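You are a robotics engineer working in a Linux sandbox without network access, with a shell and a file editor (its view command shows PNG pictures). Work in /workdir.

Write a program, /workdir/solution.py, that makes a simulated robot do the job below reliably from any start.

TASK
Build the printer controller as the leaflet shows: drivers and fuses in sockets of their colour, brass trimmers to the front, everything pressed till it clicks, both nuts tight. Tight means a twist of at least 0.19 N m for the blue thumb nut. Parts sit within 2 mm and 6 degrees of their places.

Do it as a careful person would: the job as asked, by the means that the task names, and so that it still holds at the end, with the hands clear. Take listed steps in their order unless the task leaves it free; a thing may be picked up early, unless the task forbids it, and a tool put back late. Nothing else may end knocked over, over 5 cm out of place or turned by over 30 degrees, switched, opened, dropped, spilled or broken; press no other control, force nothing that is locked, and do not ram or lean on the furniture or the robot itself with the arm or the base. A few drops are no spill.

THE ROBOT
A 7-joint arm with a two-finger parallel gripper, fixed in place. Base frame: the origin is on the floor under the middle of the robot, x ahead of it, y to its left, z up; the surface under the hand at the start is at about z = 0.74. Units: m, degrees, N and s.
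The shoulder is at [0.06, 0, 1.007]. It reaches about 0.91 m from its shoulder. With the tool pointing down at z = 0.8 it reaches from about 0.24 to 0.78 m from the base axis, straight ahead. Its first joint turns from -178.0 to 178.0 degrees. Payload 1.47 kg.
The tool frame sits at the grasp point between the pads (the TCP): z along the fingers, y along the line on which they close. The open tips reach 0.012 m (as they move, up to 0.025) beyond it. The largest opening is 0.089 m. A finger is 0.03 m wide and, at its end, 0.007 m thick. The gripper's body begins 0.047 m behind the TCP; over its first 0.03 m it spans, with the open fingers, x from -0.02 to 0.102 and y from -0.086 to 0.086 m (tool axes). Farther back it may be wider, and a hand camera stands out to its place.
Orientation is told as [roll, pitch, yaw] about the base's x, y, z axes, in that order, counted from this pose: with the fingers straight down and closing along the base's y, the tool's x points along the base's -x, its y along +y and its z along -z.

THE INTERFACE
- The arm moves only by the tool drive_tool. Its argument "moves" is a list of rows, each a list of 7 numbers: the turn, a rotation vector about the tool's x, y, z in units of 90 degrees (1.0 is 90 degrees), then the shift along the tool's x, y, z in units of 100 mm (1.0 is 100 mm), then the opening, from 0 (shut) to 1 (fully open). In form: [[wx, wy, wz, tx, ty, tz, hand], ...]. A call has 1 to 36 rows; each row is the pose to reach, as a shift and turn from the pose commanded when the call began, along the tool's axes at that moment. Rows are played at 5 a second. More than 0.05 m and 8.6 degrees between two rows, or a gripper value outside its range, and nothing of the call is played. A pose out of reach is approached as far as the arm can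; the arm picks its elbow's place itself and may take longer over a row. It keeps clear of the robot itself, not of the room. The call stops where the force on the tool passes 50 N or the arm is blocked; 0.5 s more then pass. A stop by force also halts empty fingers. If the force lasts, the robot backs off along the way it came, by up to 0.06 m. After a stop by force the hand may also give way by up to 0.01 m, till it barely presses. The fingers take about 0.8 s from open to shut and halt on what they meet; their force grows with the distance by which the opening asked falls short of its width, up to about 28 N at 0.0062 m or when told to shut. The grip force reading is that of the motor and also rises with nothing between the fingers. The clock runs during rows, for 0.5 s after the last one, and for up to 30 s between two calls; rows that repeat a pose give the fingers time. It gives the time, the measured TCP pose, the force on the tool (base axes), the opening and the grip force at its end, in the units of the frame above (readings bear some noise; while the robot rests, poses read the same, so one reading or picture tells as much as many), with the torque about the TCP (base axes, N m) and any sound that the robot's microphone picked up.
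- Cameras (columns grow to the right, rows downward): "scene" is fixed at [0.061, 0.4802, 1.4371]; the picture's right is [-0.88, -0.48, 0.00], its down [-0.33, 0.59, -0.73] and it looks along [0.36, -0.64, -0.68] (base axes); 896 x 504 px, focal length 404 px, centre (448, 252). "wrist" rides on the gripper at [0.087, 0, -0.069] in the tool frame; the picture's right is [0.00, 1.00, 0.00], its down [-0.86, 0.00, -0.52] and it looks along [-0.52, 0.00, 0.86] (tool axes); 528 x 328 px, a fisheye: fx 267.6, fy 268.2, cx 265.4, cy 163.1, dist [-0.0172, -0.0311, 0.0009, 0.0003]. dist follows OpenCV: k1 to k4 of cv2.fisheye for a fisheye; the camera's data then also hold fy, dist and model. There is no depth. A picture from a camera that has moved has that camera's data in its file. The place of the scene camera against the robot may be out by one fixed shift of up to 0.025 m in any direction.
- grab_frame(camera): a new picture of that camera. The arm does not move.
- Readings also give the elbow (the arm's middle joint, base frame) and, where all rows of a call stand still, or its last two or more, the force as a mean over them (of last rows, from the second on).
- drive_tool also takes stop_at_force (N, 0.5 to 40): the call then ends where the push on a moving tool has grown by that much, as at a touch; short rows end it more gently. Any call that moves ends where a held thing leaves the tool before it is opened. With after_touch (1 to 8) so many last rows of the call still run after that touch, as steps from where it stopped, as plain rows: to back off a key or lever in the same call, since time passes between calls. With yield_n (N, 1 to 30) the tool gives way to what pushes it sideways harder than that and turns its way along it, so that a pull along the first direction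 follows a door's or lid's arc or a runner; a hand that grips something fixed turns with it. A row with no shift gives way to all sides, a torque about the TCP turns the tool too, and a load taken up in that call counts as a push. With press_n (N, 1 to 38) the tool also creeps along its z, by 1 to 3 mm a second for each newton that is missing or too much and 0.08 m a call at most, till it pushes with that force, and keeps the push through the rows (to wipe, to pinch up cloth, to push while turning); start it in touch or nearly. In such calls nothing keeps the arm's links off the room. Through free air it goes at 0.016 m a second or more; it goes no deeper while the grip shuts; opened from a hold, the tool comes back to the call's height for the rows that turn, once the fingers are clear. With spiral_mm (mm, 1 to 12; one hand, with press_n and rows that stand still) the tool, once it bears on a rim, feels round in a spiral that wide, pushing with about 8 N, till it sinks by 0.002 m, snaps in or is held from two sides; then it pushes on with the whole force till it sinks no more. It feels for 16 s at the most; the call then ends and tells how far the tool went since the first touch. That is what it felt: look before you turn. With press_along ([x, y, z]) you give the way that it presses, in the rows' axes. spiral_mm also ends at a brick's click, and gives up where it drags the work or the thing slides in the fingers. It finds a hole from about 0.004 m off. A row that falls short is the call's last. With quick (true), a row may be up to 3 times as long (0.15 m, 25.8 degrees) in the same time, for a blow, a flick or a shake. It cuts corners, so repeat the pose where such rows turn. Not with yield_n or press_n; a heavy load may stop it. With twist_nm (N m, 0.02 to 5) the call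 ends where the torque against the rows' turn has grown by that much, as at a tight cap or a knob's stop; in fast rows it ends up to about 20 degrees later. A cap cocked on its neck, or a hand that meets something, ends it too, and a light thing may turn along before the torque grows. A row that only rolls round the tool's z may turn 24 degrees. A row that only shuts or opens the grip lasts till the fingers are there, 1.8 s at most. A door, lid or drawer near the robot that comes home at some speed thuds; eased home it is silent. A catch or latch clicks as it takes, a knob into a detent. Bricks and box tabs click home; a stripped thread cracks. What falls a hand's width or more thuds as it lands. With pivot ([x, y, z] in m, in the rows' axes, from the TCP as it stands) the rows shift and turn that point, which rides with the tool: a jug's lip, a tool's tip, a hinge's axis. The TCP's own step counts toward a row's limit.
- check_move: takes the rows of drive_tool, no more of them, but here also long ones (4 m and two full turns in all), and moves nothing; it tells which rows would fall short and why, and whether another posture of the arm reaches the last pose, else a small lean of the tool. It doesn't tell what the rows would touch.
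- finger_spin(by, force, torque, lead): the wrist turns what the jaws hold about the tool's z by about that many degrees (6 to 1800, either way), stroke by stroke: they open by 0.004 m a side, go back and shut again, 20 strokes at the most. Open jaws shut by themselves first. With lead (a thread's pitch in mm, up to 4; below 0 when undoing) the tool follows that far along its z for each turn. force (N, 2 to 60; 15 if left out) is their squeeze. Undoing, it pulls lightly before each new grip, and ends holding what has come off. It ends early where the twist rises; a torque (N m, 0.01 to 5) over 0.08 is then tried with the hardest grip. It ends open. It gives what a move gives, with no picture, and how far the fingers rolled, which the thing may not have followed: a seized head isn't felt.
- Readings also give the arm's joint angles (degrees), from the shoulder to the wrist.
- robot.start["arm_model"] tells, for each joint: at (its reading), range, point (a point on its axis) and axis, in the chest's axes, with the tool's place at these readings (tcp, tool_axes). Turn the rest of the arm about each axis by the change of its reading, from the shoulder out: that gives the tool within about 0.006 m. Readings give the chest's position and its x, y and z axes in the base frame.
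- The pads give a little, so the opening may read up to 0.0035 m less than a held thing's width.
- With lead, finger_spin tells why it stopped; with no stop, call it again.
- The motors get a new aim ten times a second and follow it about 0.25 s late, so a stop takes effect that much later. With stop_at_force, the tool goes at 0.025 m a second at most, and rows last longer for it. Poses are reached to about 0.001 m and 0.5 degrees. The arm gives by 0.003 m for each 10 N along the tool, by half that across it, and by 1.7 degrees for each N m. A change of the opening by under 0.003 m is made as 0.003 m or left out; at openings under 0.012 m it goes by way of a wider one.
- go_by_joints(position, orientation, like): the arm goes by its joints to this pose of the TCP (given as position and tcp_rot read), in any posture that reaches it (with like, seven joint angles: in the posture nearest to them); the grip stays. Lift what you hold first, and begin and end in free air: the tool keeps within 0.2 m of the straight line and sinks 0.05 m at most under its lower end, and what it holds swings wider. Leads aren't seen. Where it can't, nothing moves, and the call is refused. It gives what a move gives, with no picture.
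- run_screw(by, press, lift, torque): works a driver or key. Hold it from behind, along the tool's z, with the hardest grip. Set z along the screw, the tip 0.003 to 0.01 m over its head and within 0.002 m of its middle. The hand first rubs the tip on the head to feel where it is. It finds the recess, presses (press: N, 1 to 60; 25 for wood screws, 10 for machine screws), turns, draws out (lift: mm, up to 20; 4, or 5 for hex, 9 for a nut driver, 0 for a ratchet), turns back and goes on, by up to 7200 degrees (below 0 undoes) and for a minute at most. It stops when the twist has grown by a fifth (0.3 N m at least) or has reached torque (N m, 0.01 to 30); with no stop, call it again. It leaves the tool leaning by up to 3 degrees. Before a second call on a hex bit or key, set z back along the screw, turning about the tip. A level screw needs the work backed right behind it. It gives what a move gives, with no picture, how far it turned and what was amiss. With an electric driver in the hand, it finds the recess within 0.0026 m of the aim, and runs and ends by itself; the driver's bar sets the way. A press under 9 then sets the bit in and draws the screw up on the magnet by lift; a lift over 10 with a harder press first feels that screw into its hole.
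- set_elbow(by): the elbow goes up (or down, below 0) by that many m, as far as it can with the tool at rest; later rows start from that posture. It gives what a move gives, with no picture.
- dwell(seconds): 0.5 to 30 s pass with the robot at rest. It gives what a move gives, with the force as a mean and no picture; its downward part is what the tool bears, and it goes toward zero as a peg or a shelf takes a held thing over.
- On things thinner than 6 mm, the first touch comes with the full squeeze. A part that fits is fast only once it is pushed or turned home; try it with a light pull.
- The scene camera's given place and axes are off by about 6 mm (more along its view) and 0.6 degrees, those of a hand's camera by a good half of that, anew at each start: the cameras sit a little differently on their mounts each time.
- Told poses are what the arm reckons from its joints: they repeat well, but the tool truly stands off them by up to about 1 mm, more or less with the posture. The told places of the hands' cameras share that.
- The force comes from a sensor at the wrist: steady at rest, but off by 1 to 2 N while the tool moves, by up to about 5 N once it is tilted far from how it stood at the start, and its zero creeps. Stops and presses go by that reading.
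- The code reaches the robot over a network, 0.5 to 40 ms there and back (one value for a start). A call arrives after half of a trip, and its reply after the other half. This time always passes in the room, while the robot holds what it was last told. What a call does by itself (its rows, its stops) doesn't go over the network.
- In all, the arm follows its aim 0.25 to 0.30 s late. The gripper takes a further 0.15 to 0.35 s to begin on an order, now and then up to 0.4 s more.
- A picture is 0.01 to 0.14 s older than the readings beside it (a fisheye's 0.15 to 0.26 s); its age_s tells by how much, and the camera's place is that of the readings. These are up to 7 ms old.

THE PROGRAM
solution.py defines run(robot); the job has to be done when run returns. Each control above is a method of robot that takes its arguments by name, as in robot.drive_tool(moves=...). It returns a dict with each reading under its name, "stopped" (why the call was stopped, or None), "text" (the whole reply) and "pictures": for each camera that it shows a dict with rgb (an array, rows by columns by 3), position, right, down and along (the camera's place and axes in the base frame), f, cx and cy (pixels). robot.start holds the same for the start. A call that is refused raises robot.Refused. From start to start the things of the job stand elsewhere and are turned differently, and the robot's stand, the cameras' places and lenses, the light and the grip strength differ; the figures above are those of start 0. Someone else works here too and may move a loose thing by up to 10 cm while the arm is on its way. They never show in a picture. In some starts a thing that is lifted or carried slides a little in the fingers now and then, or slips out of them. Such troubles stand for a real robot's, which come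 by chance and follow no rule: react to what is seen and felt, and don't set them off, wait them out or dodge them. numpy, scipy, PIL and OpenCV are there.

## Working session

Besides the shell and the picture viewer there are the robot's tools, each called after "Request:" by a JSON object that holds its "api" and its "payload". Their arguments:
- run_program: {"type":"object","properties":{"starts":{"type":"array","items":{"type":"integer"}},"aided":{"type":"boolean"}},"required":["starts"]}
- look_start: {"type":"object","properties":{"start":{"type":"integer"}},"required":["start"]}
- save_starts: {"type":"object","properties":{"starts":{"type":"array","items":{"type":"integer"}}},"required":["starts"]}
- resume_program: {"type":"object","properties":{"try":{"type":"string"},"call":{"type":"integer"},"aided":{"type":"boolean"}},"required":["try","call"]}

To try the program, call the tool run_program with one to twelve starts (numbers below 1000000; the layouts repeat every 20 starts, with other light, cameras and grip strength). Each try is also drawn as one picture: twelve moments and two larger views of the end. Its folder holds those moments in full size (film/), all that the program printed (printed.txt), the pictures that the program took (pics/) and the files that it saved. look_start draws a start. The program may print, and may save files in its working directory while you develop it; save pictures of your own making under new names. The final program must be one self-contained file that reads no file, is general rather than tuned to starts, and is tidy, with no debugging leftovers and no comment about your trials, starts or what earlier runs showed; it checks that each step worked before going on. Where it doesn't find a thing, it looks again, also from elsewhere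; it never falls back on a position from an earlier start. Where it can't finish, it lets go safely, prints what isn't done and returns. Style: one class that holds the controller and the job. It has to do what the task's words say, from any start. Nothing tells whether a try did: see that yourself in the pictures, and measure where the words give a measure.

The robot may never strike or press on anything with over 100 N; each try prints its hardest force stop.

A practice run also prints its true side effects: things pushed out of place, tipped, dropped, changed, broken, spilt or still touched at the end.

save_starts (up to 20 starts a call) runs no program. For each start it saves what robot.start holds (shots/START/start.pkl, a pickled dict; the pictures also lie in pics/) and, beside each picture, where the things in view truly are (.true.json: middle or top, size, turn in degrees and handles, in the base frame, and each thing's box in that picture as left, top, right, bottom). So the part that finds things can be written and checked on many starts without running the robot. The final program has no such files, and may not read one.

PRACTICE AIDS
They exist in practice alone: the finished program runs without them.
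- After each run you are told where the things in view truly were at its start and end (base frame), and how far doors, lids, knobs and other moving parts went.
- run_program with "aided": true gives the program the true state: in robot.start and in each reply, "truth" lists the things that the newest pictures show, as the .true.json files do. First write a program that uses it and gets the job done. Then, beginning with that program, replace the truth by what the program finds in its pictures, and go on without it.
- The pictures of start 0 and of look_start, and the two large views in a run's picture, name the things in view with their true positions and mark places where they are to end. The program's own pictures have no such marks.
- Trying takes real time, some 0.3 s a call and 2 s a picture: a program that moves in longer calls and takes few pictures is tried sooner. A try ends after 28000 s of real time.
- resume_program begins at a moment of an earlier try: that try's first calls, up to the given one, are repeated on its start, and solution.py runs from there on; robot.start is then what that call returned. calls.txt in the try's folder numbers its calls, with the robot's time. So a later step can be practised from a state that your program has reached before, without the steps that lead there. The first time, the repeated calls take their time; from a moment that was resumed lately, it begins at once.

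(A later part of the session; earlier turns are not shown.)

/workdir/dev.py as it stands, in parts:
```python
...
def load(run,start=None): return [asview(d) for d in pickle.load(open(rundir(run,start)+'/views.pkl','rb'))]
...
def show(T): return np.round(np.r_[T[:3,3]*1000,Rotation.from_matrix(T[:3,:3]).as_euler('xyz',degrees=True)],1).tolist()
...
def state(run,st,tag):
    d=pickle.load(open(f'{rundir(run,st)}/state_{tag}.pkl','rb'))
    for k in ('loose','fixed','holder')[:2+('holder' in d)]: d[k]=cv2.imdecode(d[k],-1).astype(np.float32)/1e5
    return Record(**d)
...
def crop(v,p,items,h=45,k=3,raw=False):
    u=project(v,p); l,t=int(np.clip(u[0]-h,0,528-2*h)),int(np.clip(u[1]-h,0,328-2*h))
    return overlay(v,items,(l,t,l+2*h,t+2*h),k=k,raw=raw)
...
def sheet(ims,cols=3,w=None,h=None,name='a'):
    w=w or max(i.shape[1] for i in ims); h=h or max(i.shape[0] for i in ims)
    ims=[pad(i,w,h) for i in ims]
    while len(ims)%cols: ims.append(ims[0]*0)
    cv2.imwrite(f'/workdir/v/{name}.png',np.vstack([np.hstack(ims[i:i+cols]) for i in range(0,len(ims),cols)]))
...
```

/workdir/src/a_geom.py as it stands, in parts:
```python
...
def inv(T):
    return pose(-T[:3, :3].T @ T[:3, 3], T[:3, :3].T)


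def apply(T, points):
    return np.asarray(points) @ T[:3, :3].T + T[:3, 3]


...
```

```bash
cd /workdir; cat src/b_fit.py; cat dev.py nt lg
```

```text
# ---------------------------------------------------------------- solid models

def prism(paint, outline, low, high, axis=2):
    """A solid over an anticlockwise outline, from low to high along an axis (all in mm)."""
    outline = np.asarray(outline, float)
    ring = [np.roll(np.c_[outline, np.full(len(outline), h)], axis + 1, axis=1) * MM for h in (low, high)]
    faces = [ring[1], ring[0][::-1]]
    if high - low > 0.1:
        faces += [np.array([ring[0][i - 1], ring[0][i], ring[1][i], ring[1][i - 1]]) for i in range(len(outline))]
    return Record(paint=paint, faces=faces, low=ring[0].min(0), high=ring[1].max(0))


def block(paint, x, y, z):
    """A box; a side is (from, to), or one length about zero."""
    x, y, z = (sorted(side) if np.ndim(side) else (-side / 2, side / 2) for side in (x, y, z))
    return prism(paint, [(x[0], y[0]), (x[1], y[0]), (x[1], y[1]), (x[0], y[1])], *z)


def rod(paint, at, across, span, axis=2):
    angles = np.linspace(0, 2 * np.pi, 16, endpoint=False)
    return prism(paint, np.add(at, across / 2 * np.c_[np.cos(angles), np.sin(angles)]), *span, axis)


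def about(middle, length):
    return middle - length / 2, middle + length / 2


def mark(height):
    """The span of a flat mark on a face at this height."""
    return height, height + 0.02


def frame(paint, at, size, wall, z):
    """Four walls round a rectangular opening; size is taken over the walls."""
    (x, y), (w, d) = at, size
    return ([block(paint, about(x, w), about(y + s * (d - wall) / 2, wall), z) for s in (-1, 1)]
            + [block(paint, about(x + s * (w - wall) / 2, wall), about(y, d - 2 * wall), z) for s in (-1, 1)])


def build(solids):
    """A model to draw: faces of one paint that look the same way share a shade."""
    shades, faces, points = {}, [], []
    for index, solid in enumerate(solids):
        for corners in solid.faces:
            after = np.roll(corners, -1, 0)
            normal = unit(np.cross(corners, after).sum(0))
            main = int(np.argmax(np.abs(normal) + [1e-6, 0, 0]))
            shade = shades.setdefault((solid.paint, "-+"[int(normal[main] > 0)] + "xyz"[main]), len(shades) + 1)
            first = len(points)
            for a, b in zip(corners, after):
                points += list(np.linspace(a, b, 1 + int(np.linalg.norm(b - a) / (8 * MM)), endpoint=False))
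            faces.append((index, shade, slice(first, len(points)), normal, normal @ corners[0]))
    solid, shade, span, normal, offset = zip(*faces)
    return Record(points=np.array(points), solid=np.array(solid), shade=np.array((0,) + shade), span=span,
                  normal=np.array(normal), offset=np.array(offset), shades=shades,
                  low=np.array([s.low for s in solids]), high=np.array([s.high for s in solids]))


def resting(model, up):
    """The pose in which a model rests on the origin's level with one of its axes up."""
    T = DOWN if up[2] == -1 else pose(rot=Rotation.align_vectors([Z], [up])[0].as_matrix())
    points = apply(T, model.points)
    return shift(*-(points.min(0) + points.max(0))[:2] / 2, -points[:, 2].min()) @ T


def back_to_front(model, eye):
    """The faces turned to the eye (in the model's frame), in the order in which to paint them."""
    low, high = model.low[:, None], model.high[:, None]
    below = high <= model.low + 1e-7
    above = low >= model.high - 1e-7
    cannot_hide = ((below & (eye >= high)) | (above & (eye <= low))).any(-1)
    hides = ~cannot_hide & cannot_hide.T
    waiting = hides.sum(1) - 0.1 * np.linalg.norm((model.low + model.high) / 2 - eye, axis=1)
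    rank = np.zeros(len(waiting))
    for step in range(len(waiting)):
        solid = np.argmin(waiting)
        rank[solid], waiting[solid] = step, np.inf
        waiting -= hides[:, solid]
    facing = np.flatnonzero(model.normal @ eye > model.offset)
    return facing[np.argsort(rank[model.solid[facing]], kind="stable")]


def draw(view, model, T, window=None, fine=1):
    """Face numbers (0 is none) in a window (left, top, right, bottom) of the view."""
    left, top, right, bottom = window or (0, 0, *view.size)
    uv = project(view, apply(T, model.points))
    uv = np.round((((uv - (left, top) + 0.5) * fine) - 0.5) * 16).astype(np.int32)
    image = np.zeros(((bottom - top) * fine, (right - left) * fine), np.uint16)
    for face in back_to_front(model, apply(inv(T), view.camera[:3, 3])):
        cv2.fillPoly(image, [uv[model.span[face]]], int(face) + 1, shift=4)
    return image


def window_round(view, points, margin):
    uv = project(view, points)
    low = np.clip(np.floor(uv.min(0) - margin), 0, view.size)
    high = np.clip(np.ceil(uv.max(0) + margin), 0, view.size)
    return tuple(int(v) for v in (*low, *high))


def grow(mask, by):
    disc = cv2.getStructuringElement(cv2.MORPH_ELLIPSE, (2 * by + 1,) * 2)
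    return cv2.dilate(mask.astype(np.uint8), disc) > 0


def blur(image, sigma):
    return cv2.GaussianBlur(image, (0, 0), sigma, borderType=cv2.BORDER_REPLICATE).reshape(image.shape)


# ---------------------------------------------------------------- fitting a model to a picture

def coverage(view, model, faces, fine):
    """The share of each pixel that each shade covers, as blurred as the camera shows it."""
    h, w = faces.shape[0] // fine, faces.shape[1] // fine
    shade = model.shade[faces]
    present = np.flatnonzero(np.bincount(shade.ravel()))
    column = np.zeros(present[-1] + 1, int)
    column[present] = np.arange(len(present))
    cell = (np.arange(h * fine) // fine)[:, None] * w + np.arange(w * fine) // fine
    count = np.bincount((cell * len(present) + column[shade]).ravel(), minlength=w * h * len(present))
    return present, blur(count.reshape(h, w, -1).astype(np.float32) / fine ** 2, view.softness)


def pixel_flow(view, model, T, faces, window, used):
    """How each used pixel of the drawn model moves with a twist of its pose."""
    left, top, right, bottom = window
    ray = rays(view, np.dstack(np.meshgrid(np.arange(left, right), np.arange(top, bottom))))
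    eye = view.camera[:3, 3]
    normals = np.r_[[Z], model.normal @ T[:3, :3].T]
    gaps = np.r_[0, model.offset + normals[1:] @ (T[:3, 3] - eye)]
    depth = np.where(faces > 0, gaps[faces] / np.minimum((ray * normals[faces]).sum(-1), -1e-3), 9)
    depth = np.clip(depth, 0.02, 9).astype(np.float32)
    close, wide = (cv2.erode(depth, np.ones((size, size), np.uint8)) for size in (3, 25))
    point = eye + ray[used] * np.minimum(np.where(close < 9, close, wide), 1)[used, None]
    pixel = project(view, point)
    flow = np.stack([project(view, point + 1e-5 * axis) - pixel for axis in (X, Y, Z)], -1) / 1e-5
    return np.concatenate([flow, np.cross((point - T[:3, 3])[:, None], flow)], -1)


def compare(view, model, T, scale=1.0, tile=36):
    """Draws the model at T and compares its edges with the picture's. Light and glare are unknown, so
    each shade gets the colour that suits the picture best, tile by tile.

    Gives the normal equations of a step of the pose, the shades' colours, and how much of the edges
    round the model is explained; None if too little of the model is in sight."""
    reach = int(2 + 2 * scale)
    window = left, top, right, bottom = window_round(view, apply(T, model.points), 2 * reach + 2)
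    w, h = right - left, bottom - top
    if min(w, h) < 12:
        return None
    fine = 4 if w * h < 20000 else 3
    faces = draw(view, model, T, window, fine)
    coarse = faces[fine // 2::fine, fine // 2::fine]
    free = ~view.hidden[top:bottom, left:right]
    used = grow(coarse > 0, reach) & free
    if (used & (coarse > 0)).sum() < 30:
        return None
    present, cover = coverage(view, model, faces, fine)
    picture = view.rgb[top:bottom, left:right]
    weight = free.astype(np.float32)[..., None]
    near, far = (blur(weight, s * scale) + 1e-6 for s in (0.6, 2.2))

    def edges(image):
        image = blur(image * weight, 0.6 * scale)
        return image / near - blur(image, 2.12 * scale) / far

    basis, seen, cover = edges(cover), edges(picture)[used], cover[used]
    row, col = np.nonzero(used)
    slope = np.stack([basis[row, np.minimum(col + 1, w - 1)] - basis[row, np.maximum(col - 1, 0)],
                      basis[np.minimum(row + 1, h - 1), col] - basis[np.maximum(row - 1, 0), col]], -1) / 2
    basis, area = basis[used], cover.sum(0)
    plain = (cover.T @ picture[used]) / (area[:, None] + 1e-3)
    flow = pixel_flow(view, model, T, coarse, window, used)

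    size = tile * max(1, scale / 2)
    across, down = (max(1, int(length / size)) for length in (w, h))
    tiles = row * down // h * across + col * across // w
    information, pull, left_over, tint = np.zeros((6, 6)), np.zeros(6), 0.0, np.zeros_like(plain)
    for number in np.unique(tiles):
        here = tiles == number
        shades = np.abs(basis[here]).max(0) > 2e-3
        A, b = basis[here][:, shades], seen[here]
        trust = np.ones((len(b), 1))
        for _ in range(2):
            solver = np.linalg.inv((A * trust).T @ A + 0.01 * np.eye(shades.sum()))
            colours = solver @ ((A * trust).T @ b + 0.01 * plain[shades])
            miss = b - A @ colours
            error = (miss ** 2).sum(1)
            trust = 1 / (1 + error / (6 * error.mean() + 1e-5))[:, None]
        jacobian = -(colours.T @ slope[here][:, shades]) @ flow[here]
        flat = jacobian.reshape(len(b), -1)
        jacobian = (flat - A @ (solver @ ((A * trust).T @ flat))).reshape(-1, 6)
        noise = 10 * scale ** 2 * (error.mean() + 0.1 * (b ** 2).sum(1).mean() + 2e-5)
        weighted = jacobian * np.repeat(trust, 3, 0) / noise
        information += weighted.T @ jacobian
        pull += weighted.T @ miss.ravel()
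        left_over += error.sum()
        tint[shades] += cover[here][:, shades].sum(0)[:, None] * colours
    names = [next((name for name, n in model.shades.items() if n == shade), None) for shade in present]
    energy = float((seen ** 2).sum())
    return Record(pose=T, information=information, pull=pull, gain=energy - left_over, score=1 - left_over / energy,
                  colours=dict(zip(names, tint / (area[:, None] + 1e-3))), areas=dict(zip(names, area)),
                  sight=(used & (coarse > 0)).sum() / (coarse > 0).sum())


def fit(views, model, T, spread, scales=(2, 1, 1), axes=np.eye(3)):
    """The pose near T that suits the pictures best. spread tells how far (mm along, then degrees about
    the given axes) it may be expected to lie off."""
    both = np.kron(np.eye(2), axes)
    prior = both @ np.diag(np.r_[np.multiply(spread[:3], MM), np.radians(spread[3:])] ** -2.0) @ both.T
    start = T
    for scale in scales:
        for _ in range(4):
            results = [result for view in views if (result := compare(view, model, T, scale))]
            if not results:
                return None
            information = sum(result.information for result in results)
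            pull = sum(result.pull for result in results) - prior @ twist_between(start, T)
            step = np.linalg.solve(information + prior, pull)
            before, after = (project(views[0], apply(S, model.points)) for S in (T, nudge(T, step)))
            moved = np.abs(after - before).max()
            T = nudge(T, step * min(1, 3 * scale / (moved + 1e-9)))
            if moved < 0.12 * scale:
                break
    return Record(pose=T, information=information, score=np.mean([result.score for result in results]),
                  gain=sum(result.gain for result in results))


def solve_mount(views, model, T, mount, told):
    """The camera's mount and the pose of a level thing at T's height that make all views of it agree."""
    arm_error = np.diag(np.r_[[0.3 * MM] * 3, [0.0015] * 3] ** 2)
    doubt = np.r_[[4 * MM] * 3, [0.008] * 3, 1, 1, 0.05 * MM, 0.001, 0.001, 1]
    for scales in ((4, 3, 2), (2, 1), (1,)):
        sightings = []
        for view in views:
            view.camera = view.tool @ mount
            result = fit([view], model, T, np.multiply((2, 2, 2, 0.4, 0.4, 0.4), scales[0]), scales)
            if result:
                weight = np.linalg.inv(np.linalg.inv(result.information + np.eye(6)) + arm_error)
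                sightings.append((view.tool, inv(view.camera) @ result.pose, np.linalg.cholesky(weight).T))

        def misses(x):
            return np.concatenate([x / doubt] + [w @ twist_between(nudge(T, x[6:]), tool @ nudge(told, x[:6]) @ seen)
                                                 for tool, seen, w in sightings])

        x = least_squares(misses, np.zeros(12), x_scale=MM, loss="soft_l1").x
        mount, T = nudge(told, x[:6]), level(nudge(T, x[6:]), T[2, 3])
    return mount, T
import os; os.environ["OPENBLAS_NUM_THREADS"]="1"
import pickle,sys,time,json,glob
for _f in sorted(glob.glob('/workdir/src/[a-y]_*.py')): exec(compile(open(_f).read(),_f,'exec'))
np.set_printoptions(precision=2,suppress=True,linewidth=190)
from vw import grid,label
def asview(d):
    v=Record(**d); v.rgb=v.rgb.astype(np.float32)/255; v.hidden=hidden_by_hand(v,2); return v
def rundir(run,start=None): return sorted(glob.glob(f'/workdir/runs/{run}_start{"*" if start is None else start}'))[0]
def load(run,start=None): return [asview(d) for d in pickle.load(open(rundir(run,start)+'/views.pkl','rb'))]
def picview(p,tool,gap,corr=np.eye(4),name=''):
    told=pose(p['position'],Rotation.from_matrix(np.c_[p['right'],p['down'],p['along']]).as_matrix())
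    return asview(dict(camera=told@corr,focal=np.array([p['f'],p['fy']]),centre=np.array([p['cx'],p['cy']]),lens=np.r_[p['dist'][::-1],1],size=(528,328),rgb=p['rgb'],softness=0.85,tool=tool,gap=gap,name=name))
def oldload(run):
    C=pickle.load(open('/workdir/cal3.pkl','rb'))[1]
    return [picview(s['pic'],pose(s['p'],s['R']),s['gap'],C,s['name']) for s in pickle.load(open(rundir(run)+'/shots.pkl','rb')) if 'fy' in s['pic']]
def startview(s):
    st=pickle.load(open(f'/workdir/shots/{s}/start.pkl','rb'))
    return picview(st['pictures']['wrist'],pose(st['position'],Rotation.from_euler('xyz',st['tcp_rot'],degrees=True).as_matrix()@np.diag([-1,1,-1])),st['finger_gap'])
def truth(s): return json.load(open(f'/workdir/shots/{s%20}/pics/000_scene.true.json'))['things']
def u8(rgb,g=1): return np.ascontiguousarray(np.clip(rgb[...,::-1]*255*g,0,255).astype(np.uint8))
def overlay(v,items,window=None,k=4,raw=False,margin=8):
    if window is None: window=window_round(v,apply(items[0][1],items[0][0].points),margin)
    l,t,r,b=window
    im=cv2.resize(v.rgb[t:b,l:r,::-1],None,fx=k,fy=k,interpolation=cv2.INTER_CUBIC)
    im=np.clip(im*235/max(np.percentile(im,99.5),0.25),0,255).astype(np.uint8)
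    if not raw:
      for m,T in items:
        f=m.shade[draw(v,m,T,window,k)]
        e=(f!=np.roll(f,1,0))|(f!=np.roll(f,1,1)); im[e]=(0.4*im[e]+0.6*np.array([0,255,255])).astype(np.uint8)
    return np.ascontiguousarray(im[::-1,::-1] if v.lens is not None else im)
def pad(im,w,h):
    s=min(1,w/im.shape[1],h/im.shape[0]); im=cv2.resize(im,None,fx=s,fy=s,interpolation=cv2.INTER_AREA) if s<1 else im
    o=np.zeros((h,w,3),np.uint8); o[:im.shape[0],:im.shape[1]]=im[:h,:w]; return o
def show(T): return np.round(np.r_[T[:3,3]*1000,Rotation.from_matrix(T[:3,:3]).as_euler('xyz',degrees=True)],1).tolist()
def P(x,y,z,yaw): return shift(x*MM,y*MM,z*MM)@turn(Z,yaw)
def surveyed(run,st):
    base,mount=pickle.load(open(rundir(run,st)+'/cal.pkl','rb'))[:2]
    vs=[v for v in load(run,st) if 'survey' in v.name or 'listcomp' in v.name]
    for v in vs: v.camera=v.tool@mount; v.hidden=hidden_by_hand(v,2)
    return base,vs
PB={p.name.replace(' driver',' stepper driver').replace('heat sink','small heat sink').replace('terminal','green terminal'):p for p in SMALL_PARTS}
def state(run,st,tag):
    d=pickle.load(open(f'{rundir(run,st)}/state_{tag}.pkl','rb'))
    for k in ('loose','fixed','holder')[:2+('holder' in d)]: d[k]=cv2.imdecode(d[k],-1).astype(np.float32)/1e5
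    return Record(**d)
ALL={p.name:p for p in [BOARD,COVER,*SMALL_PARTS]}
def R6(x,y,z,a,b,c): return pose(np.array([x,y,z])*MM,Rotation.from_euler('xyz',[a,b,c],degrees=True).as_matrix())
def crop(v,p,items,h=45,k=3,raw=False):
    u=project(v,p); l,t=int(np.clip(u[0]-h,0,528-2*h)),int(np.clip(u[1]-h,0,328-2*h))
    return overlay(v,items,(l,t,l+2*h,t+2*h),k=k,raw=raw)
def log(*a): print(*[str(x).replace('np.float64','') for x in a])
def sheet(ims,cols=3,w=None,h=None,name='a'):
    w=w or max(i.shape[1] for i in ims); h=h or max(i.shape[0] for i in ims)
    ims=[pad(i,w,h) for i in ims]
    while len(ims)%cols: ims.append(ims[0]*0)
    cv2.imwrite(f'/workdir/v/{name}.png',np.vstack([np.hstack(ims[i:i+cols]) for i in range(0,len(ims),cols)]))
def builder(run,st,tag):
    g={}; os.chdir('/tmp'); exec(open('/workdir/src/z_dev.py').read().replace("def show(","def _show(").replace('def log(','def _log(').replace('np.set_printoptions','dict'),globals()); os.chdir('/workdir')
    return restore(None,rundir(run,st),tag)
#!/bin/bash
# nt run start [from-checkpoint] : compact notes
grep "^#" runs/$1_start$2/log.txt | grep -v "^# mend" | awk -v c="$3" 'c==""||$0~"checkpoint "c" "{on=1} on' | sed 's/^# //; s/[(),]//g; s/  */ /g; s/\[ /[/g' | awk '/^comb/{sub(/^comb \[[^ ]* /,"[");printf "%s",$0; next} {print}' | cut -c1-${4:-330}
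#!/bin/bash
# lg run start from to : raw log between call numbers
awk -v a=$3 -v b=$4 '/^[0-9]/{n=$1} n>=a&&n<=b' runs/$1_start$2/log.txt | grep -v " picture " | cut -c1-${5:-230}
```

```bash
cd /workdir; ./nt 028 40 1 220 | head -120
```

```text
==== checkpoint 1 call 171 real 158 sim 97
ranked red driver 1.03 [310.8 -286.6]
inspect red driver [310.7 -286.6 740.1 -0.7 0.3 -69.6] 0.75 0.85 True
grip red driver [0.0 1.3 30.3 180.0 12.0 90.0] cost 854 w 15.2 gap 25.2 share 0.45 skew 0 -20 
hover [311.1 -286.7 740.0 0.0 0.0 -69.6] 0.53 'off' [0.3 -0. ]
short 0.3
put down [420.9 -216.7 740.0 0.0 0.0 -120.0] cost -1022 touch 0.2
inspect red driver [420.9 -217.0 740.1 0.0 -1.2 -120.3] 0.78 0.91 True
grip red driver [0.0 -0.0 30.9 180.0 0.0 0.0] cost 777 w 20.3 gap 30.3 share 0.39 skew 0 -15 direct
hover [420.9 -217.2 740.0 0.0 -0.0 -120.4] 0.78 'off' [-0.1 -0.3]
short -0.6
INJECTED drop red driver at [42.3 77.5 42.9]
TROUBLE red driver it slipped out of the fingers
ranked red driver 1.1 [496.9 -107.8]
inspect red driver [497.1 -107.6 739.9 0.4 -0.2 -107.5] 0.6 0.86 True
grip red driver [4.0 0.0 30.9 180.0 0.0 0.0] cost 1299 w 20.3 gap 30.3 share 0.39 skew 0 -15 direct
hover [497.0 -107.9 740.0 0.0 -0.0 -107.1] 0.74 'off' [-0. -0.3]
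short -0.2
truth in hand [0. -0.1 0.6] tilt 0 yaw 0
in hand 0.72 5.62 [0. 0.1 -0.1] [-0. 1.6 -0. ] gap 0.0
in hand 0.62 4.84 [0.2 0. 0. ] [-0. -6.7 0. ] gap 0.0
TROUBLE red driver it slipped out of the fingers
ranked red driver 1.15 [473.0 94.1]
inspect red driver [473.1 94.9 739.9 -0.3 -0.4 -28.4] 0.4 0.78 True
grip red driver [8.0 0.0 30.9 180.0 0.0 0.0] cost 2441 w 20.3 gap 30.3 share 0.32 skew 0 -15 
hover [472.7 95.2 740.0 -0.0 -0.0 -28.8] 0.32 'off' [-0.4 0.2]
TROUBLE red driver it is no longer where it was
ranked red driver 1.15 [473.0 94.1]
inspect red driver [473.0 95.2 740.3 0.1 0.6 -28.6] 0.68 0.81 True
grip red driver [8.0 0.0 30.9 180.0 0.0 0.0] cost 2441 w 20.3 gap 30.3 share 0.32 skew 0 -15 
hover [472.8 95.2 740.0 -0.0 0.0 -28.9] 0.35 'off' [-0.3 0.1]
short 5.2
TROUBLE red driver a finger met something
ranked red driver 1.15 [473.0 94.1]
inspect red driver [473.2 95.0 740.2 -0.0 0.1 -28.5] 0.62 0.8 True
grip red driver [8.0 0.0 30.9 180.0 0.0 0.0] cost 2776 w 20.3 gap 25.3 share 0.32 skew 0 -15 
hover [472.8 94.8 740.0 -0.0 -0.0 -28.8] 0.33 'off' [-0.5 -0.1]
short 6.2
TROUBLE red driver a finger met something
ranked red driver 1.15 [473.0 94.1]
inspect red driver [473.0 95.1 740.2 0.1 0.2 -28.5] 0.64 0.81 True
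grip red driver [0.0 4.0 30.9 180.0 0.0 90.0] cost 3745 w 15.2 gap 20.2 share 0.36 skew 0 -20 direct
hover [473.0 94.7 740.0 0.0 0.0 -28.3] 0.77 'off' [-0. -0.3]
short 6.0
TROUBLE red driver a finger met something
FAILED red driver
==== checkpoint 3 call 509 real 441 sim 273
ranked purple driver 0.86 [239.0 -214.6]
inspect purple driver [238.6 -214.8 740.0 -0.5 -0.2 168.2] 0.71 0.84 True
grip purple driver [0.0 -0.0 30.9 180.0 0.0 90.0] cost 777 w 15.2 gap 25.2 share 0.39 skew 0 -20 direct
hover [238.4 -214.8 740.0 -0.0 -0.0 168.4] 0.62 'off' [-0.2 0.1]
short 0.4
INJECTED drop purple driver at [197.3 -150.7 110.3]
TROUBLE purple driver it slipped out of the fingers
ranked purple driver 1.09 [257.0 -217.7]
inspect purple driver [256.8 -217.5 740.1 -0.2 -0.6 173.3] 0.8 0.9 True
grip purple driver [0.0 0.0 30.9 180.0 0.0 180.0] cost 852 w 20.3 gap 25.3 share 0.39 skew 0 -15 direct
hover [257.2 -217.6 740.0 -0.0 -0.0 173.1] 0.56 'off' [0.3 -0.2]
short 0.5
truth in hand [0.7 0.2 0.9] tilt 0 yaw 0
in hand 0.74 5.0 [0.5 0. -0.1] [-0. 1. 0.1] gap 0.0
in hand 0.61 4.17 [0.3 0.1 -0. ] [-0. -6.1 0.1] gap 0.0
touched [-0.3 0.1 1.1] seat yaw in tool 180
offered [-0.2 0.1 0.9]
pressed [0. 0.5 -0.4] False
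tips touch [0. -0.3 0.3]
pushed [0.7 0.3 -1.5] True
==== checkpoint 6 call 673 real 582 sim 356
ranked heat sink 0.92 [412.2 192.8]
inspect heat sink [416.4 164.4 749.4 162.4 -76.9 148.7] 0.1 0.35 True
 truth NOT FOUND [73.8 -112.8 0.3] -47.0 0
ranked heat sink 0.82 [489.9 -130.7]
inspect heat sink [490.0 -130.8 739.0 -0.1 0.5 116.5] 0.74 0.72 True
grip heat sink [4.0 0.0 28.3 180.0 0.0 0.0] cost 32 w 13.0 gap 23.0 share 0.67 skew 0 -13 direct
hover [490.0 -130.9 740.0 0.0 -0.0 117.2] 0.69 'off' [0.2 -0.1]
short 0.0
INJECTED drop heat sink at [-34.3 67.1 49.8]
TROUBLE heat sink it slipped out of the fingers
ranked heat sink 0.94 [495.1 -31.8]
inspect heat sink [495.2 -32.1 739.9 0.2 -0.8 110.2] 0.83 0.74 True
grip heat sink [4.0 0.0 28.3 180.0 0.0 0.0] cost 107 w 13.0 gap 18.0 share 0.67 skew 0 -13 direct
hover [496.0 -33.8 740.0 0.0 -0.0 110.2] 0.71 'off' [0.7 -1.6]
short 0.0
truth in hand [-2. 0.4 -0.3] tilt 1 yaw 0
in hand 0.61 4.04 [-0.1 0. -0.1] [0.1 1.3 -0.2] gap 0.0
in hand 0.6 3.99 [0. 0. -2.7] [0. -0.9 -0.1] gap 0.0
TROUBLE heat sink nothing was felt at its place
put down [456.9 -218.7 740.0 0.0 -0.0 -30.0] cost -1020 touch 0.2
ranked heat sink 1.35 [456.9 -218.7]
inspect heat sink [459.0 -219.6 740.6 0.7 2.0 150.5] 0.85 0.78 True
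grip heat sink [0.0 0.0 28.3 180.0 0.0 90.0] cost 0 w 13.0 gap 23.0 share 0.67 skew 0 -13 direct
hover [458.3 -219.9 740.1 -0.0 0.0 150.6] 0.74 'off' [-0.3 -0.5]
short 0.1
truth in hand [0.9 0.3 0.6] tilt 0 yaw 180
in hand 0.72 9.65 [1. 0.1 0. ] [0.1 -0.9 -0. ] gap -0.5
in hand 0.71 9.38 [0.1 0.1 -0. ] [0.1 1.7 0.1] gap -0.5
TROUBLE heat sink nothing was felt at its place
put down [495.1 163.3 740.0 -0.0 0.0 -75.0] cost -1014 touch 0.2
ranked heat sink 1.35 [495.1 163.3]
inspect heat sink [496.2 162.1 739.0 0.0 0.6 104.6] 0.85 0.71 True
grip heat sink [-0.0 0.0 28.3 180.0 0.0 0.0] cost 0 w 13.0 gap 23.0 share 0.67 skew 0 -13 direct
hover [496.8 161.1 739.9 -0.0 -0.0 104.6] 0.75 'off' [0.5 -1.5]
short 0.3
truth in hand [-1.5 -0.1 -0.2] tilt 0 yaw 1
in hand 0.72 7.5 [-1.1 0.1 -0.1] [-0. 2. 0.1] gap 0.0
in hand 0.72 7.5 [0. 0.1 -1.1] [-0. 1.6 0.1] gap 0.0
TROUBLE heat sink nothing was felt at its place
put down [495.1 163.3 740.0 -0.0 -0.0 15.0] cost -1014 touch -0.1
ranked heat sink 1.35 [495.1 163.3]
inspect heat sink [496.5 163.6 740.0 -0.4 -2.7 15.4] 0.91 0.8 True
grip heat sink [0.0 -0.0 28.3 180.0 0.0 0.0] cost 0 w 13.0 gap 23.0 share 0.67 skew 0 -13 direct
hover [495.7 163.3 740.0 -0.0 -0.0 15.0] 0.77 'off' [-0.3 -0.2]
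short -0.3
truth in hand [-0.8 -0.1 0.5] tilt 0 yaw 1
in hand 0.77 7.82 [-0.4 0.3 0. ] [-0.1 -0.1 0.1] gap 0.0
in hand 0.49 4.87 [0. 0.1 -2.9] [-0. -3. 0.] gap 0.0
TROUBLE heat sink nothing was felt at its place
put down [495.1 163.3 740.0 -0.0 -0.0 15.0] cost -1014 touch -0.0
ranked heat sink 1.35 [495.1 163.3]
inspect heat sink [496.3 164.2 740.1 0.2 -2.4 15.1] 0.9 0.79 True
```

```bash
cd /workdir; ls runs/028_start40 runs/028_start40/film; cat runs/028_start40/printed.txt | head -40; grep -n "left the tool\|INJECTED" runs/028_start*/log.txt | cut -c1-260
```

```text
runs/028_start40:
calls.txt
film
film.png
log.txt
pics
printed.txt
solution.py
state_0.pkl
state_1.pkl
state_12.pkl
state_3.pkl
state_6.pkl
state_8.pkl
survey_0.pkl
survey_12.pkl
survey_3.pkl
survey_6.pkl
survey_8.pkl
views.pkl

runs/028_start40/film:
00_0s.png
01_78s.png
02_188s.png
03_368s.png
04_715s.png
05_983s.png
06_1214s.png
07_1662s.png
08_2312s.png
09_2849s.png
10_3329s.png
11_3707s.png
red driver: it slipped out of the fingers
red driver: it slipped out of the fingers
red driver: it is no longer where it was
red driver: a finger met something
red driver: a finger met something
red driver: a finger met something
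FAILED red driver
purple driver: it slipped out of the fingers
heat sink: it slipped out of the fingers
heat sink: nothing was felt at its place
heat sink: nothing was felt at its place
heat sink: nothing was felt at its place
heat sink: nothing was felt at its place
heat sink: nothing was felt at its place
FAILED heat sink
heat sink: it slipped out of the fingers
heat sink: it is no longer where it was
heat sink: it is no longer where it was
heat sink: it found no way there; nothing moved
FAILED heat sink
yellow fuse: it slipped out of the fingers
yellow fuse: it slipped out of the fingers
yellow fuse: no grip on it suits its seat
yellow fuse: no grip on it suits its seat
yellow fuse: no grip on it suits its seat

  File "solution.py", line 1018, in play
    reply = self.note(self.robot.drive_tool(moves=self.rows(poses), **options))
                      ~~~~~~~~~~~~~~~~~~~~~^^^^^^^^^^^^^^^^^^^^^^^^^^^^^^^^^^^
  File "solution.py", line 1660, in call
    if self.n > LIMIT[0]: raise KeyboardInterrupt('call limit')
                          ^^^^^^^^^^^^^^^^^^^^^^^^^^^^^^^^^^^^^
KeyboardInterrupt: call limit

runs/028_start40/log.txt:133:# INJECTED drop red driver at [42.3 77.5 42.9]
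runs/028_start40/log.txt:194:337 _dropping_play<follow 4 447.1 38.7 803.8 [0.0, 0.0, 90.1] F [1.0, -0.3, 0.1] g 0.0 q7 96 stopped in row 4: the held thing left the tool; the commanded pose is now the measured one
runs/028_start40/log.txt:320:# INJECTED drop purple driver at [ 197.3 -150.7  110.3]
runs/028_start40/log.txt:433:# INJECTED drop heat sink at [-34.3  67.1  49.8]
runs/028_start40/log.txt:659:# INJECTED drop heat sink at [160.7  65.6 113.4]
runs/028_start40/log.txt:1056:# INJECTED drop yellow fuse at [-140.3  -28.8   82.5]
runs/028_start43/log.txt:111:# INJECTED drop red driver at [ 91.1  72.8 111.1]
runs/028_start43/log.txt:261:# INJECTED drop purple driver at [238.3 -99.9 128.9]
runs/028_start43/log.txt:355:# INJECTED drop heat sink at [43.8 73.3 42.8]
runs/028_start43/log.txt:497:# INJECTED drop heat sink at [ 9.4 62.1 38.8]
runs/028_start43/log.txt:600:992 _dropping_play<follow 10 266.7 494.6 840.6 [-0.1, 0.3, -44.9] F [-0.8, -0.6, -0.3] g 0.0 q7 -54 stopped in row 4: the held thing left the tool; the commanded pose is now the measured one
runs/028_start43/log.txt:601:# INJECTED drop yellow fuse at [ 37.5 -60.   45.4]
runs/028_start43/log.txt:708:1166 _dropping_play<follow 22 386.8 220.9 805.4 [41.4, 25.5, -160.2] F [-0.1, -1.5, 0.2] g 0.0 q7 93 stopped in row 12: the held thing left the tool; the commanded pose is now the measured one
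runs/028_start43/log.txt:836:# INJECTED drop radio module at [-151.6  -63.3   64.4]
runs/028_start43/log.txt:1001:# INJECTED drop terminal block at [-62.4 -62.9  47.5]
runs/028_start43/log.txt:1196:# INJECTED drop fan at [ 27.6 -61.1  71.3]
runs/028_start43/log.txt:1291:# INJECTED drop thumb nut at [150.1 132.1  82.3]
runs/028_start50/log.txt:110:# INJECTED drop red driver at [124.8  70.5  49.9]
runs/028_start50/log.txt:241:# INJECTED drop purple driver at [174.4 -70.3  58.9]
runs/028_start50/log.txt:439:# INJECTED drop heat sink at [ 51.8  74.5 114.4]
runs/028_start50/log.txt:535:# INJECTED drop heat sink at [119.2  68.3  44.4]
runs/028_start50/log.txt:776:# INJECTED drop yellow fuse at [ 37.5 -60.   62.5]
runs/028_start50/log.txt:1009:# INJECTED drop radio module at [ 79.5 -70.5  83.9]
runs/028_start50/log.txt:1158:# INJECTED drop terminal block at [-74.5 -60.   54.5]
runs/028_start50/log.txt:1275:# INJECTED drop fan at [ 19.5 -54.5  78.1]
runs/028_start50/log.txt:1362:# INJECTED drop thumb nut at [112.1 116.5  93.7]
runs/028_start55/log.txt:108:# INJECTED drop red driver at [-68.2  60.   42.9]
runs/028_start55/log.txt:189:339 _dropping_play<set_gap 3 394.1 294.5 766.9 [0.8, 59.8, 151.3] F [0.3, 0.1, -0.4] g 0.0 q7 155 stopped in row 2: the held thing left the tool; the commanded pose is now the measured one
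runs/028_start55/log.txt:354:# INJECTED drop purple driver at [96.3 67.9 58.8]
runs/028_start55/log.txt:531:# INJECTED drop heat sink at [136.1 -46.8  89. ]
runs/028_start55/log.txt:584:929 _dropping_play<follow 20 489.5 378.5 862.5 [0.2, 0.0, -113.2] F [-0.1, 0.3, -0.5] g 0.0 q7 -29 heard: thud stopped in row 6: the held thing left the tool; the commanded pose is now the measured one
runs/028_start55/log.txt:800:# INJECTED drop heat sink at [58.7 64.  59. ]
runs/028_start55/log.txt:914:# INJECTED drop yellow fuse at [ 37.5 -60.   41.7]
runs/028_start55/log.txt:1105:# INJECTED drop radio module at [ 104.5 -140.7   39.5]
runs/028_start55/log.txt:1320:# INJECTED drop terminal block at [182.3 -56.7  68.5]
runs/028_start55/log.txt:1447:# INJECTED drop fan at [195.4  -0.2  69.1]
runs/028_start55/log.txt:1533:# INJECTED drop thumb nut at [-34.1  84.7  70. ]
```

```bash
cd /workdir; ./lg 028 40 318 340; echo; ./lg 028 55 330 345; echo; ./lg 028 43 1150 1168; echo; ./lg 028 55 915 930
```

```text
# inspect red driver ([497.1, -107.6, 739.9, 0.4, -0.2, -107.5], (0.6), 0.86, True)
# grip red driver [4.0, 0.0, 30.9, 180.0, 0.0, 0.0] cost 1299 w 20.3 gap 30.3 share 0.39 skew 0 -15  direct
322 _dropping_play<follow 6 496.6 -111.2 794.7 [-0.2, 0.2, 72.8] F [1.0, 0.1, 0.4] g 29.6 q7 96
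# hover ([497.0, -107.9, 740.0, 0.0, -0.0, -107.1], (0.74), 'off', ([-0. , -0.3]))
325 _dropping_play<follow 1 495.5 -112.7 794.8 [0.1, -0.2, 72.9] F [0.8, 0.0, 0.4] g 29.6 q7 95
327 _dropping_play<follow 1 496.4 -111.1 794.8 [-0.1, 0.2, 72.8] F [1.0, -0.3, 0.2] g 29.6 q7 96
329 _dropping_play<creep 12 5 495.6 -112.2 770.7 [-0.2, 0.2, 72.8] F [0.7, 0.0, 1.1] g 29.6 q7 96
# short -0.2
331 _dropping_play<set_gap 3 495.4 -112.4 771.0 [0.1, -0.3, 72.8] F [0.5, -0.5, 1.1] g 20.4 q7 95
332 _dropping_play<follow 5 495.2 -112.3 782.3 [0.1, -0.3, 72.8] F [1.0, 0.2, 0.0] g 20.4 q7 95
334 _dropping_play<follow 6 483.0 39.0 805.5 [0.2, -0.5, 90.1] F [0.8, -0.2, 0.0] g 20.4 q7 97
# truth in hand [ 0.  -0.1  0.6] tilt 0 yaw 0
# in hand 0.72 5.62 [ 0.   0.1 -0.1] [-0.   1.6 -0. ] gap 0.0
# in hand 0.62 4.84 [0.2 0.  0. ] [-0.  -6.7  0. ] gap 0.0
337 _dropping_play<follow 4 447.1 38.7 803.8 [0.0, 0.0, 90.1] F [1.0, -0.3, 0.1] g 0.0 q7 96 stopped in row 4: the held thing left the tool; the commanded pose is now the measured one
# TROUBLE red driver it slipped out of the fingers
339 _dropping_play<set_gap 3 447.2 38.7 803.9 [0.0, 0.0, 90.1] F [1.0, -0.3, 0.1] g 6.0 q7 96
340 _dropping_play<follow 4 447.1 38.9 834.2 [0.0, 0.0, 90.1] F [0.8, -0.2, 0.2] g 6.0 q7 94

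331 _dropping_play<creep 9 5 394.7 295.3 768.9 [-0.3, 59.8, 150.4] F [0.0, -0.1, -0.2] g 29.4 q7 155
332 _dropping_play<creep 10 3 394.5 295.2 765.4 [-0.2, 59.8, 150.5] F [-0.1, 0.2, 0.2] g 30.1 q7 156 stopped in row 10: TOUCH
# slant touch -0.8169906867641608
334 _dropping_play<follow 1 393.9 294.7 765.1 [-0.2, 60.3, 150.5] F [0.2, 0.2, -0.4] g 29.4 q7 156
336 _dropping_play<follow 1 394.2 294.5 767.0 [0.7, 59.8, 151.4] F [0.4, 0.0, -0.6] g 29.4 q7 155
# short 0.7
339 _dropping_play<set_gap 3 394.1 294.5 766.9 [0.8, 59.8, 151.3] F [0.3, 0.1, -0.4] g 0.0 q7 155 stopped in row 2: the held thing left the tool; the commanded pose is now the measured one
# TROUBLE red driver the grip missed it
341 _dropping_play<set_gap 3 394.1 294.6 766.9 [0.8, 59.8, 151.3] F [0.2, 0.1, -0.4] g 6.1 q7 155
342 _dropping_play<follow 4 394.1 294.1 796.9 [0.7, 59.7, 151.3] F [0.0, 0.0, -0.5] g 6.1 q7 151
# ranked red driver 1.35 [416.4, 283.4]
345 _dropping_play<follow 11 400.1 293.3 819.3 [0.2, -0.2, 150.1] F [0.1, 0.2, -0.2] g 89.0 q7 73

1151 _dropping_play<follow 22 400.2 178.3 820.6 [37.6, 7.9, -160.3] F [0.6, -0.6, 0.1] g 28.4 q7 63
1152 _dropping_play<follow 13 390.4 186.0 797.4 [-0.1, 60.1, 121.3] F [0.3, -1.1, 0.4] g 28.4 q7 158
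# hover ([404.5, 163.0, 742.4, 90.0, 0.0, -148.3], (0.92), 'off', ([ 0.1, -0. ]))
1155 _dropping_play<creep 12 5 390.1 186.2 768.7 [0.1, 60.0, 121.5] F [0.9, -1.4, 0.1] g 28.4 q7 161
1156 _dropping_play<creep 10 3 390.2 186.3 765.7 [0.0, 60.1, 121.5] F [0.7, -1.5, 0.7] g 28.4 q7 161 stopped in row 9: TOUCH
# slant touch -0.4768503923924783
1158 _dropping_play<follow 1 391.0 186.2 765.6 [0.1, 60.0, 122.0] F [0.4, -1.3, 0.4] g 28.4 q7 161
1160 _dropping_play<follow 1 389.6 185.3 766.5 [0.1, 60.0, 122.0] F [0.7, -0.9, 0.5] g 28.4 q7 161
# short 0.3
1163 _dropping_play<set_gap 3 389.8 185.4 766.6 [0.1, 60.1, 121.5] F [0.5, -1.6, 0.8] g 18.8 q7 161
1164 _dropping_play<follow 5 389.8 185.4 778.6 [0.1, 60.0, 121.5] F [0.3, -1.2, 0.4] g 18.8 q7 160
1166 _dropping_play<follow 22 386.8 220.9 805.4 [41.4, 25.5, -160.2] F [-0.1, -1.5, 0.2] g 0.0 q7 93 stopped in row 12: the held thing left the tool; the commanded pose is now the measured one
# TROUBLE yellow fuse it slipped out of the fingers
1168 _dropping_play<set_gap 3 386.9 221.0 805.5 [41.3, 25.6, -160.3] F [-0.4, -1.4, 0.0] g 5.9 q7 93

916 _dropping_play<follow 22 381.2 305.4 803.3 [0.2, -0.1, -135.9] F [0.2, 0.6, -0.3] g 23.0 q7 -2
917 _dropping_play<follow 1 382.0 305.5 791.5 [0.1, -0.1, -136.0] F [0.1, 0.5, -0.2] g 23.0 q7 -4
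# hover ([382.1, 306.5, 739.8, 0.0, -0.0, 44.7], (0.63), 'off', ([1. , 0.9]))
920 _dropping_play<follow 1 381.7 307.0 791.8 [0.2, 0.0, -135.3] F [0.2, 0.5, -0.3] g 23.0 q7 -5
922 _dropping_play<follow 1 382.5 306.4 791.9 [-0.4, -0.1, -135.3] F [0.0, 0.5, -0.6] g 23.0 q7 -6
924 _dropping_play<creep 12 5 381.7 306.6 768.3 [0.2, 0.0, -135.3] F [0.1, 0.5, -0.3] g 23.0 q7 -6
# short 0.2
926 _dropping_play<set_gap 3 381.8 306.6 768.5 [0.2, 0.0, -135.3] F [0.3, 0.5, -0.4] g 13.1 q7 -6
927 _dropping_play<follow 5 381.7 306.5 780.2 [0.2, 0.0, -135.3] F [0.1, 0.7, -0.5] g 13.1 q7 -5
929 _dropping_play<follow 20 489.5 378.5 862.5 [0.2, 0.0, -113.2] F [-0.1, 0.3, -0.5] g 0.0 q7 -29 heard: thud stopped in row 6: the held thing left the tool; the commanded pose is now the measured one
# TROUBLE heat sink it slipped out of the fingers
```

```bash
cd /workdir; cat > t.py <<'E'
from dev import *
vs=[v for v in load('028',40) if v.step==1]
for v in vs: print(v.number,v.name[:40],end=' | ')
s=state('028',40,3); print(show(s.base))
vs=[v for v in vs if 'close' in v.name or 'look_again' in v.name][-9:]
p=np.array([.473,.095,.745])
sheet([crop(v,p,[],h=110,k=2,raw=True) for v in vs[:6]],3)
print(apply(inv(s.base),p))
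E
python t.py; ./lg 028 40 420 510 | grep -i "creep\|short"
```

```text
28 close_views<inspect<_logged_inspect<loca | 29 close_views<inspect<_logged_inspect<loca | 30 look_again<take<fetch<fit_part<body | 31 close_views<inspect<_logged_inspect<fetc | 32 close_views<inspect<_logged_inspect<fetc | 33 look_again<take<fetch<fit_part<body | 34 go_see<survey<locate<fetch<fit_part | 35 go_see<survey<locate<fetch<fit_part | 36 go_see<survey<locate<fetch<fit_part | 37 go_see<survey<locate<fetch<fit_part | 38 go_see<survey<locate<fetch<fit_part | 39 go_see<survey<locate<fetch<fit_part | 40 go_see<survey<locate<fetch<fit_part | 41 go_see<survey<locate<fetch<fit_part | 42 go_see<survey<locate<fetch<fit_part | 43 go_see<survey<locate<fetch<fit_part | 44 go_see<survey<locate<fetch<fit_part | 45 go_see<survey<locate<fetch<fit_part | 46 go_see<survey<locate<fetch<fit_part | 47 go_see<survey<locate<fetch<fit_part | 48 go_see<survey<locate<fetch<fit_part | 49 close_views<inspect<_logged_inspect<loca | 50 close_views<inspect<_logged_inspect<loca | 51 look_again<take<fetch<fit_part<body | 52 check_hold<offer<insert<fit_part<body | 53 go_see<survey<locate<fetch<fit_part | 54 go_see<survey<locate<fetch<fit_part | 55 go_see<survey<locate<fetch<fit_part | 56 go_see<survey<locate<fetch<fit_part | 57 go_see<survey<locate<fetch<fit_part | 58 go_see<survey<locate<fetch<fit_part | 59 go_see<survey<locate<fetch<fit_part | 60 go_see<survey<locate<fetch<fit_part | 61 go_see<survey<locate<fetch<fit_part | 62 go_see<survey<locate<fetch<fit_part | 63 go_see<survey<locate<fetch<fit_part | 64 go_see<survey<locate<fetch<fit_part | 65 go_see<survey<locate<fetch<fit_part | 66 go_see<survey<locate<fetch<fit_part | 67 go_see<survey<locate<fetch<fit_part | 68 close_views<inspect<_logged_inspect<loca | 69 close_views<inspect<_logged_inspect<loca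 | 70 look_again<take<fetch<fit_part<body | 71 close_views<inspect<_logged_inspect<loca | 72 close_views<inspect<_logged_inspect<loca | 73 look_again<take<fetch<fit_part<body | 74 close_views<inspect<_logged_inspect<loca | 75 close_views<inspect<_logged_inspect<loca | 76 look_again<take<fetch<fit_part<body | 77 close_views<inspect<_logged_inspect<loca | 78 close_views<inspect<_logged_inspect<loca | 79 look_again<take<fetch<fit_part<body | 80 close_views<inspect<_logged_inspect<loca | 81 close_views<inspect<_logged_inspect<loca | 82 look_again<take<fetch<fit_part<body | 83 go_see<survey<locate<fetch<fit_part | 84 go_see<survey<locate<fetch<fit_part | 85 go_see<survey<locate<fetch<fit_part | 86 go_see<survey<locate<fetch<fit_part | 87 go_see<survey<locate<fetch<fit_part | 88 go_see<survey<locate<fetch<fit_part | 89 go_see<survey<locate<fetch<fit_part | 90 go_see<survey<locate<fetch<fit_part | 91 go_see<survey<locate<fetch<fit_part | 92 go_see<survey<locate<fetch<fit_part | 93 go_see<survey<locate<fetch<fit_part | 94 go_see<survey<locate<fetch<fit_part | 95 go_see<survey<locate<fetch<fit_part | 96 go_see<survey<locate<fetch<fit_part | 97 go_see<survey<locate<fetch<fit_part | 98 close_views<inspect<_logged_inspect<loca | 99 close_views<inspect<_logged_inspect<loca | 100 look_again<take<fetch<fit_part<body | 101 check_hold<offer<insert<fit_part<body | [423.0, -24.7, 740.0, 0.0, 0.0, -90.0]
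[-0.12  0.05  0.01]
458 _dropping_play<creep 12 5 480.1 91.0 776.1 [0.0, -0.1, 151.1] F [1.3, 0.4, 0.0] g 30.4 q7 48 stopped in row 11: TOUCH
# short 5.2
483 _dropping_play<creep 12 5 480.4 90.8 777.1 [0.0, 0.1, 151.8] F [0.7, -0.3, 1.2] g 25.7 q7 45 stopped in row 12: TOUCH
# short 6.2
505 _dropping_play<creep 13 5 476.0 97.2 776.9 [0.3, -0.3, -118.2] F [1.2, -0.1, 0.2] g 20.4 q7 -42 stopped in row 12: TOUCH
# short 6.0
```

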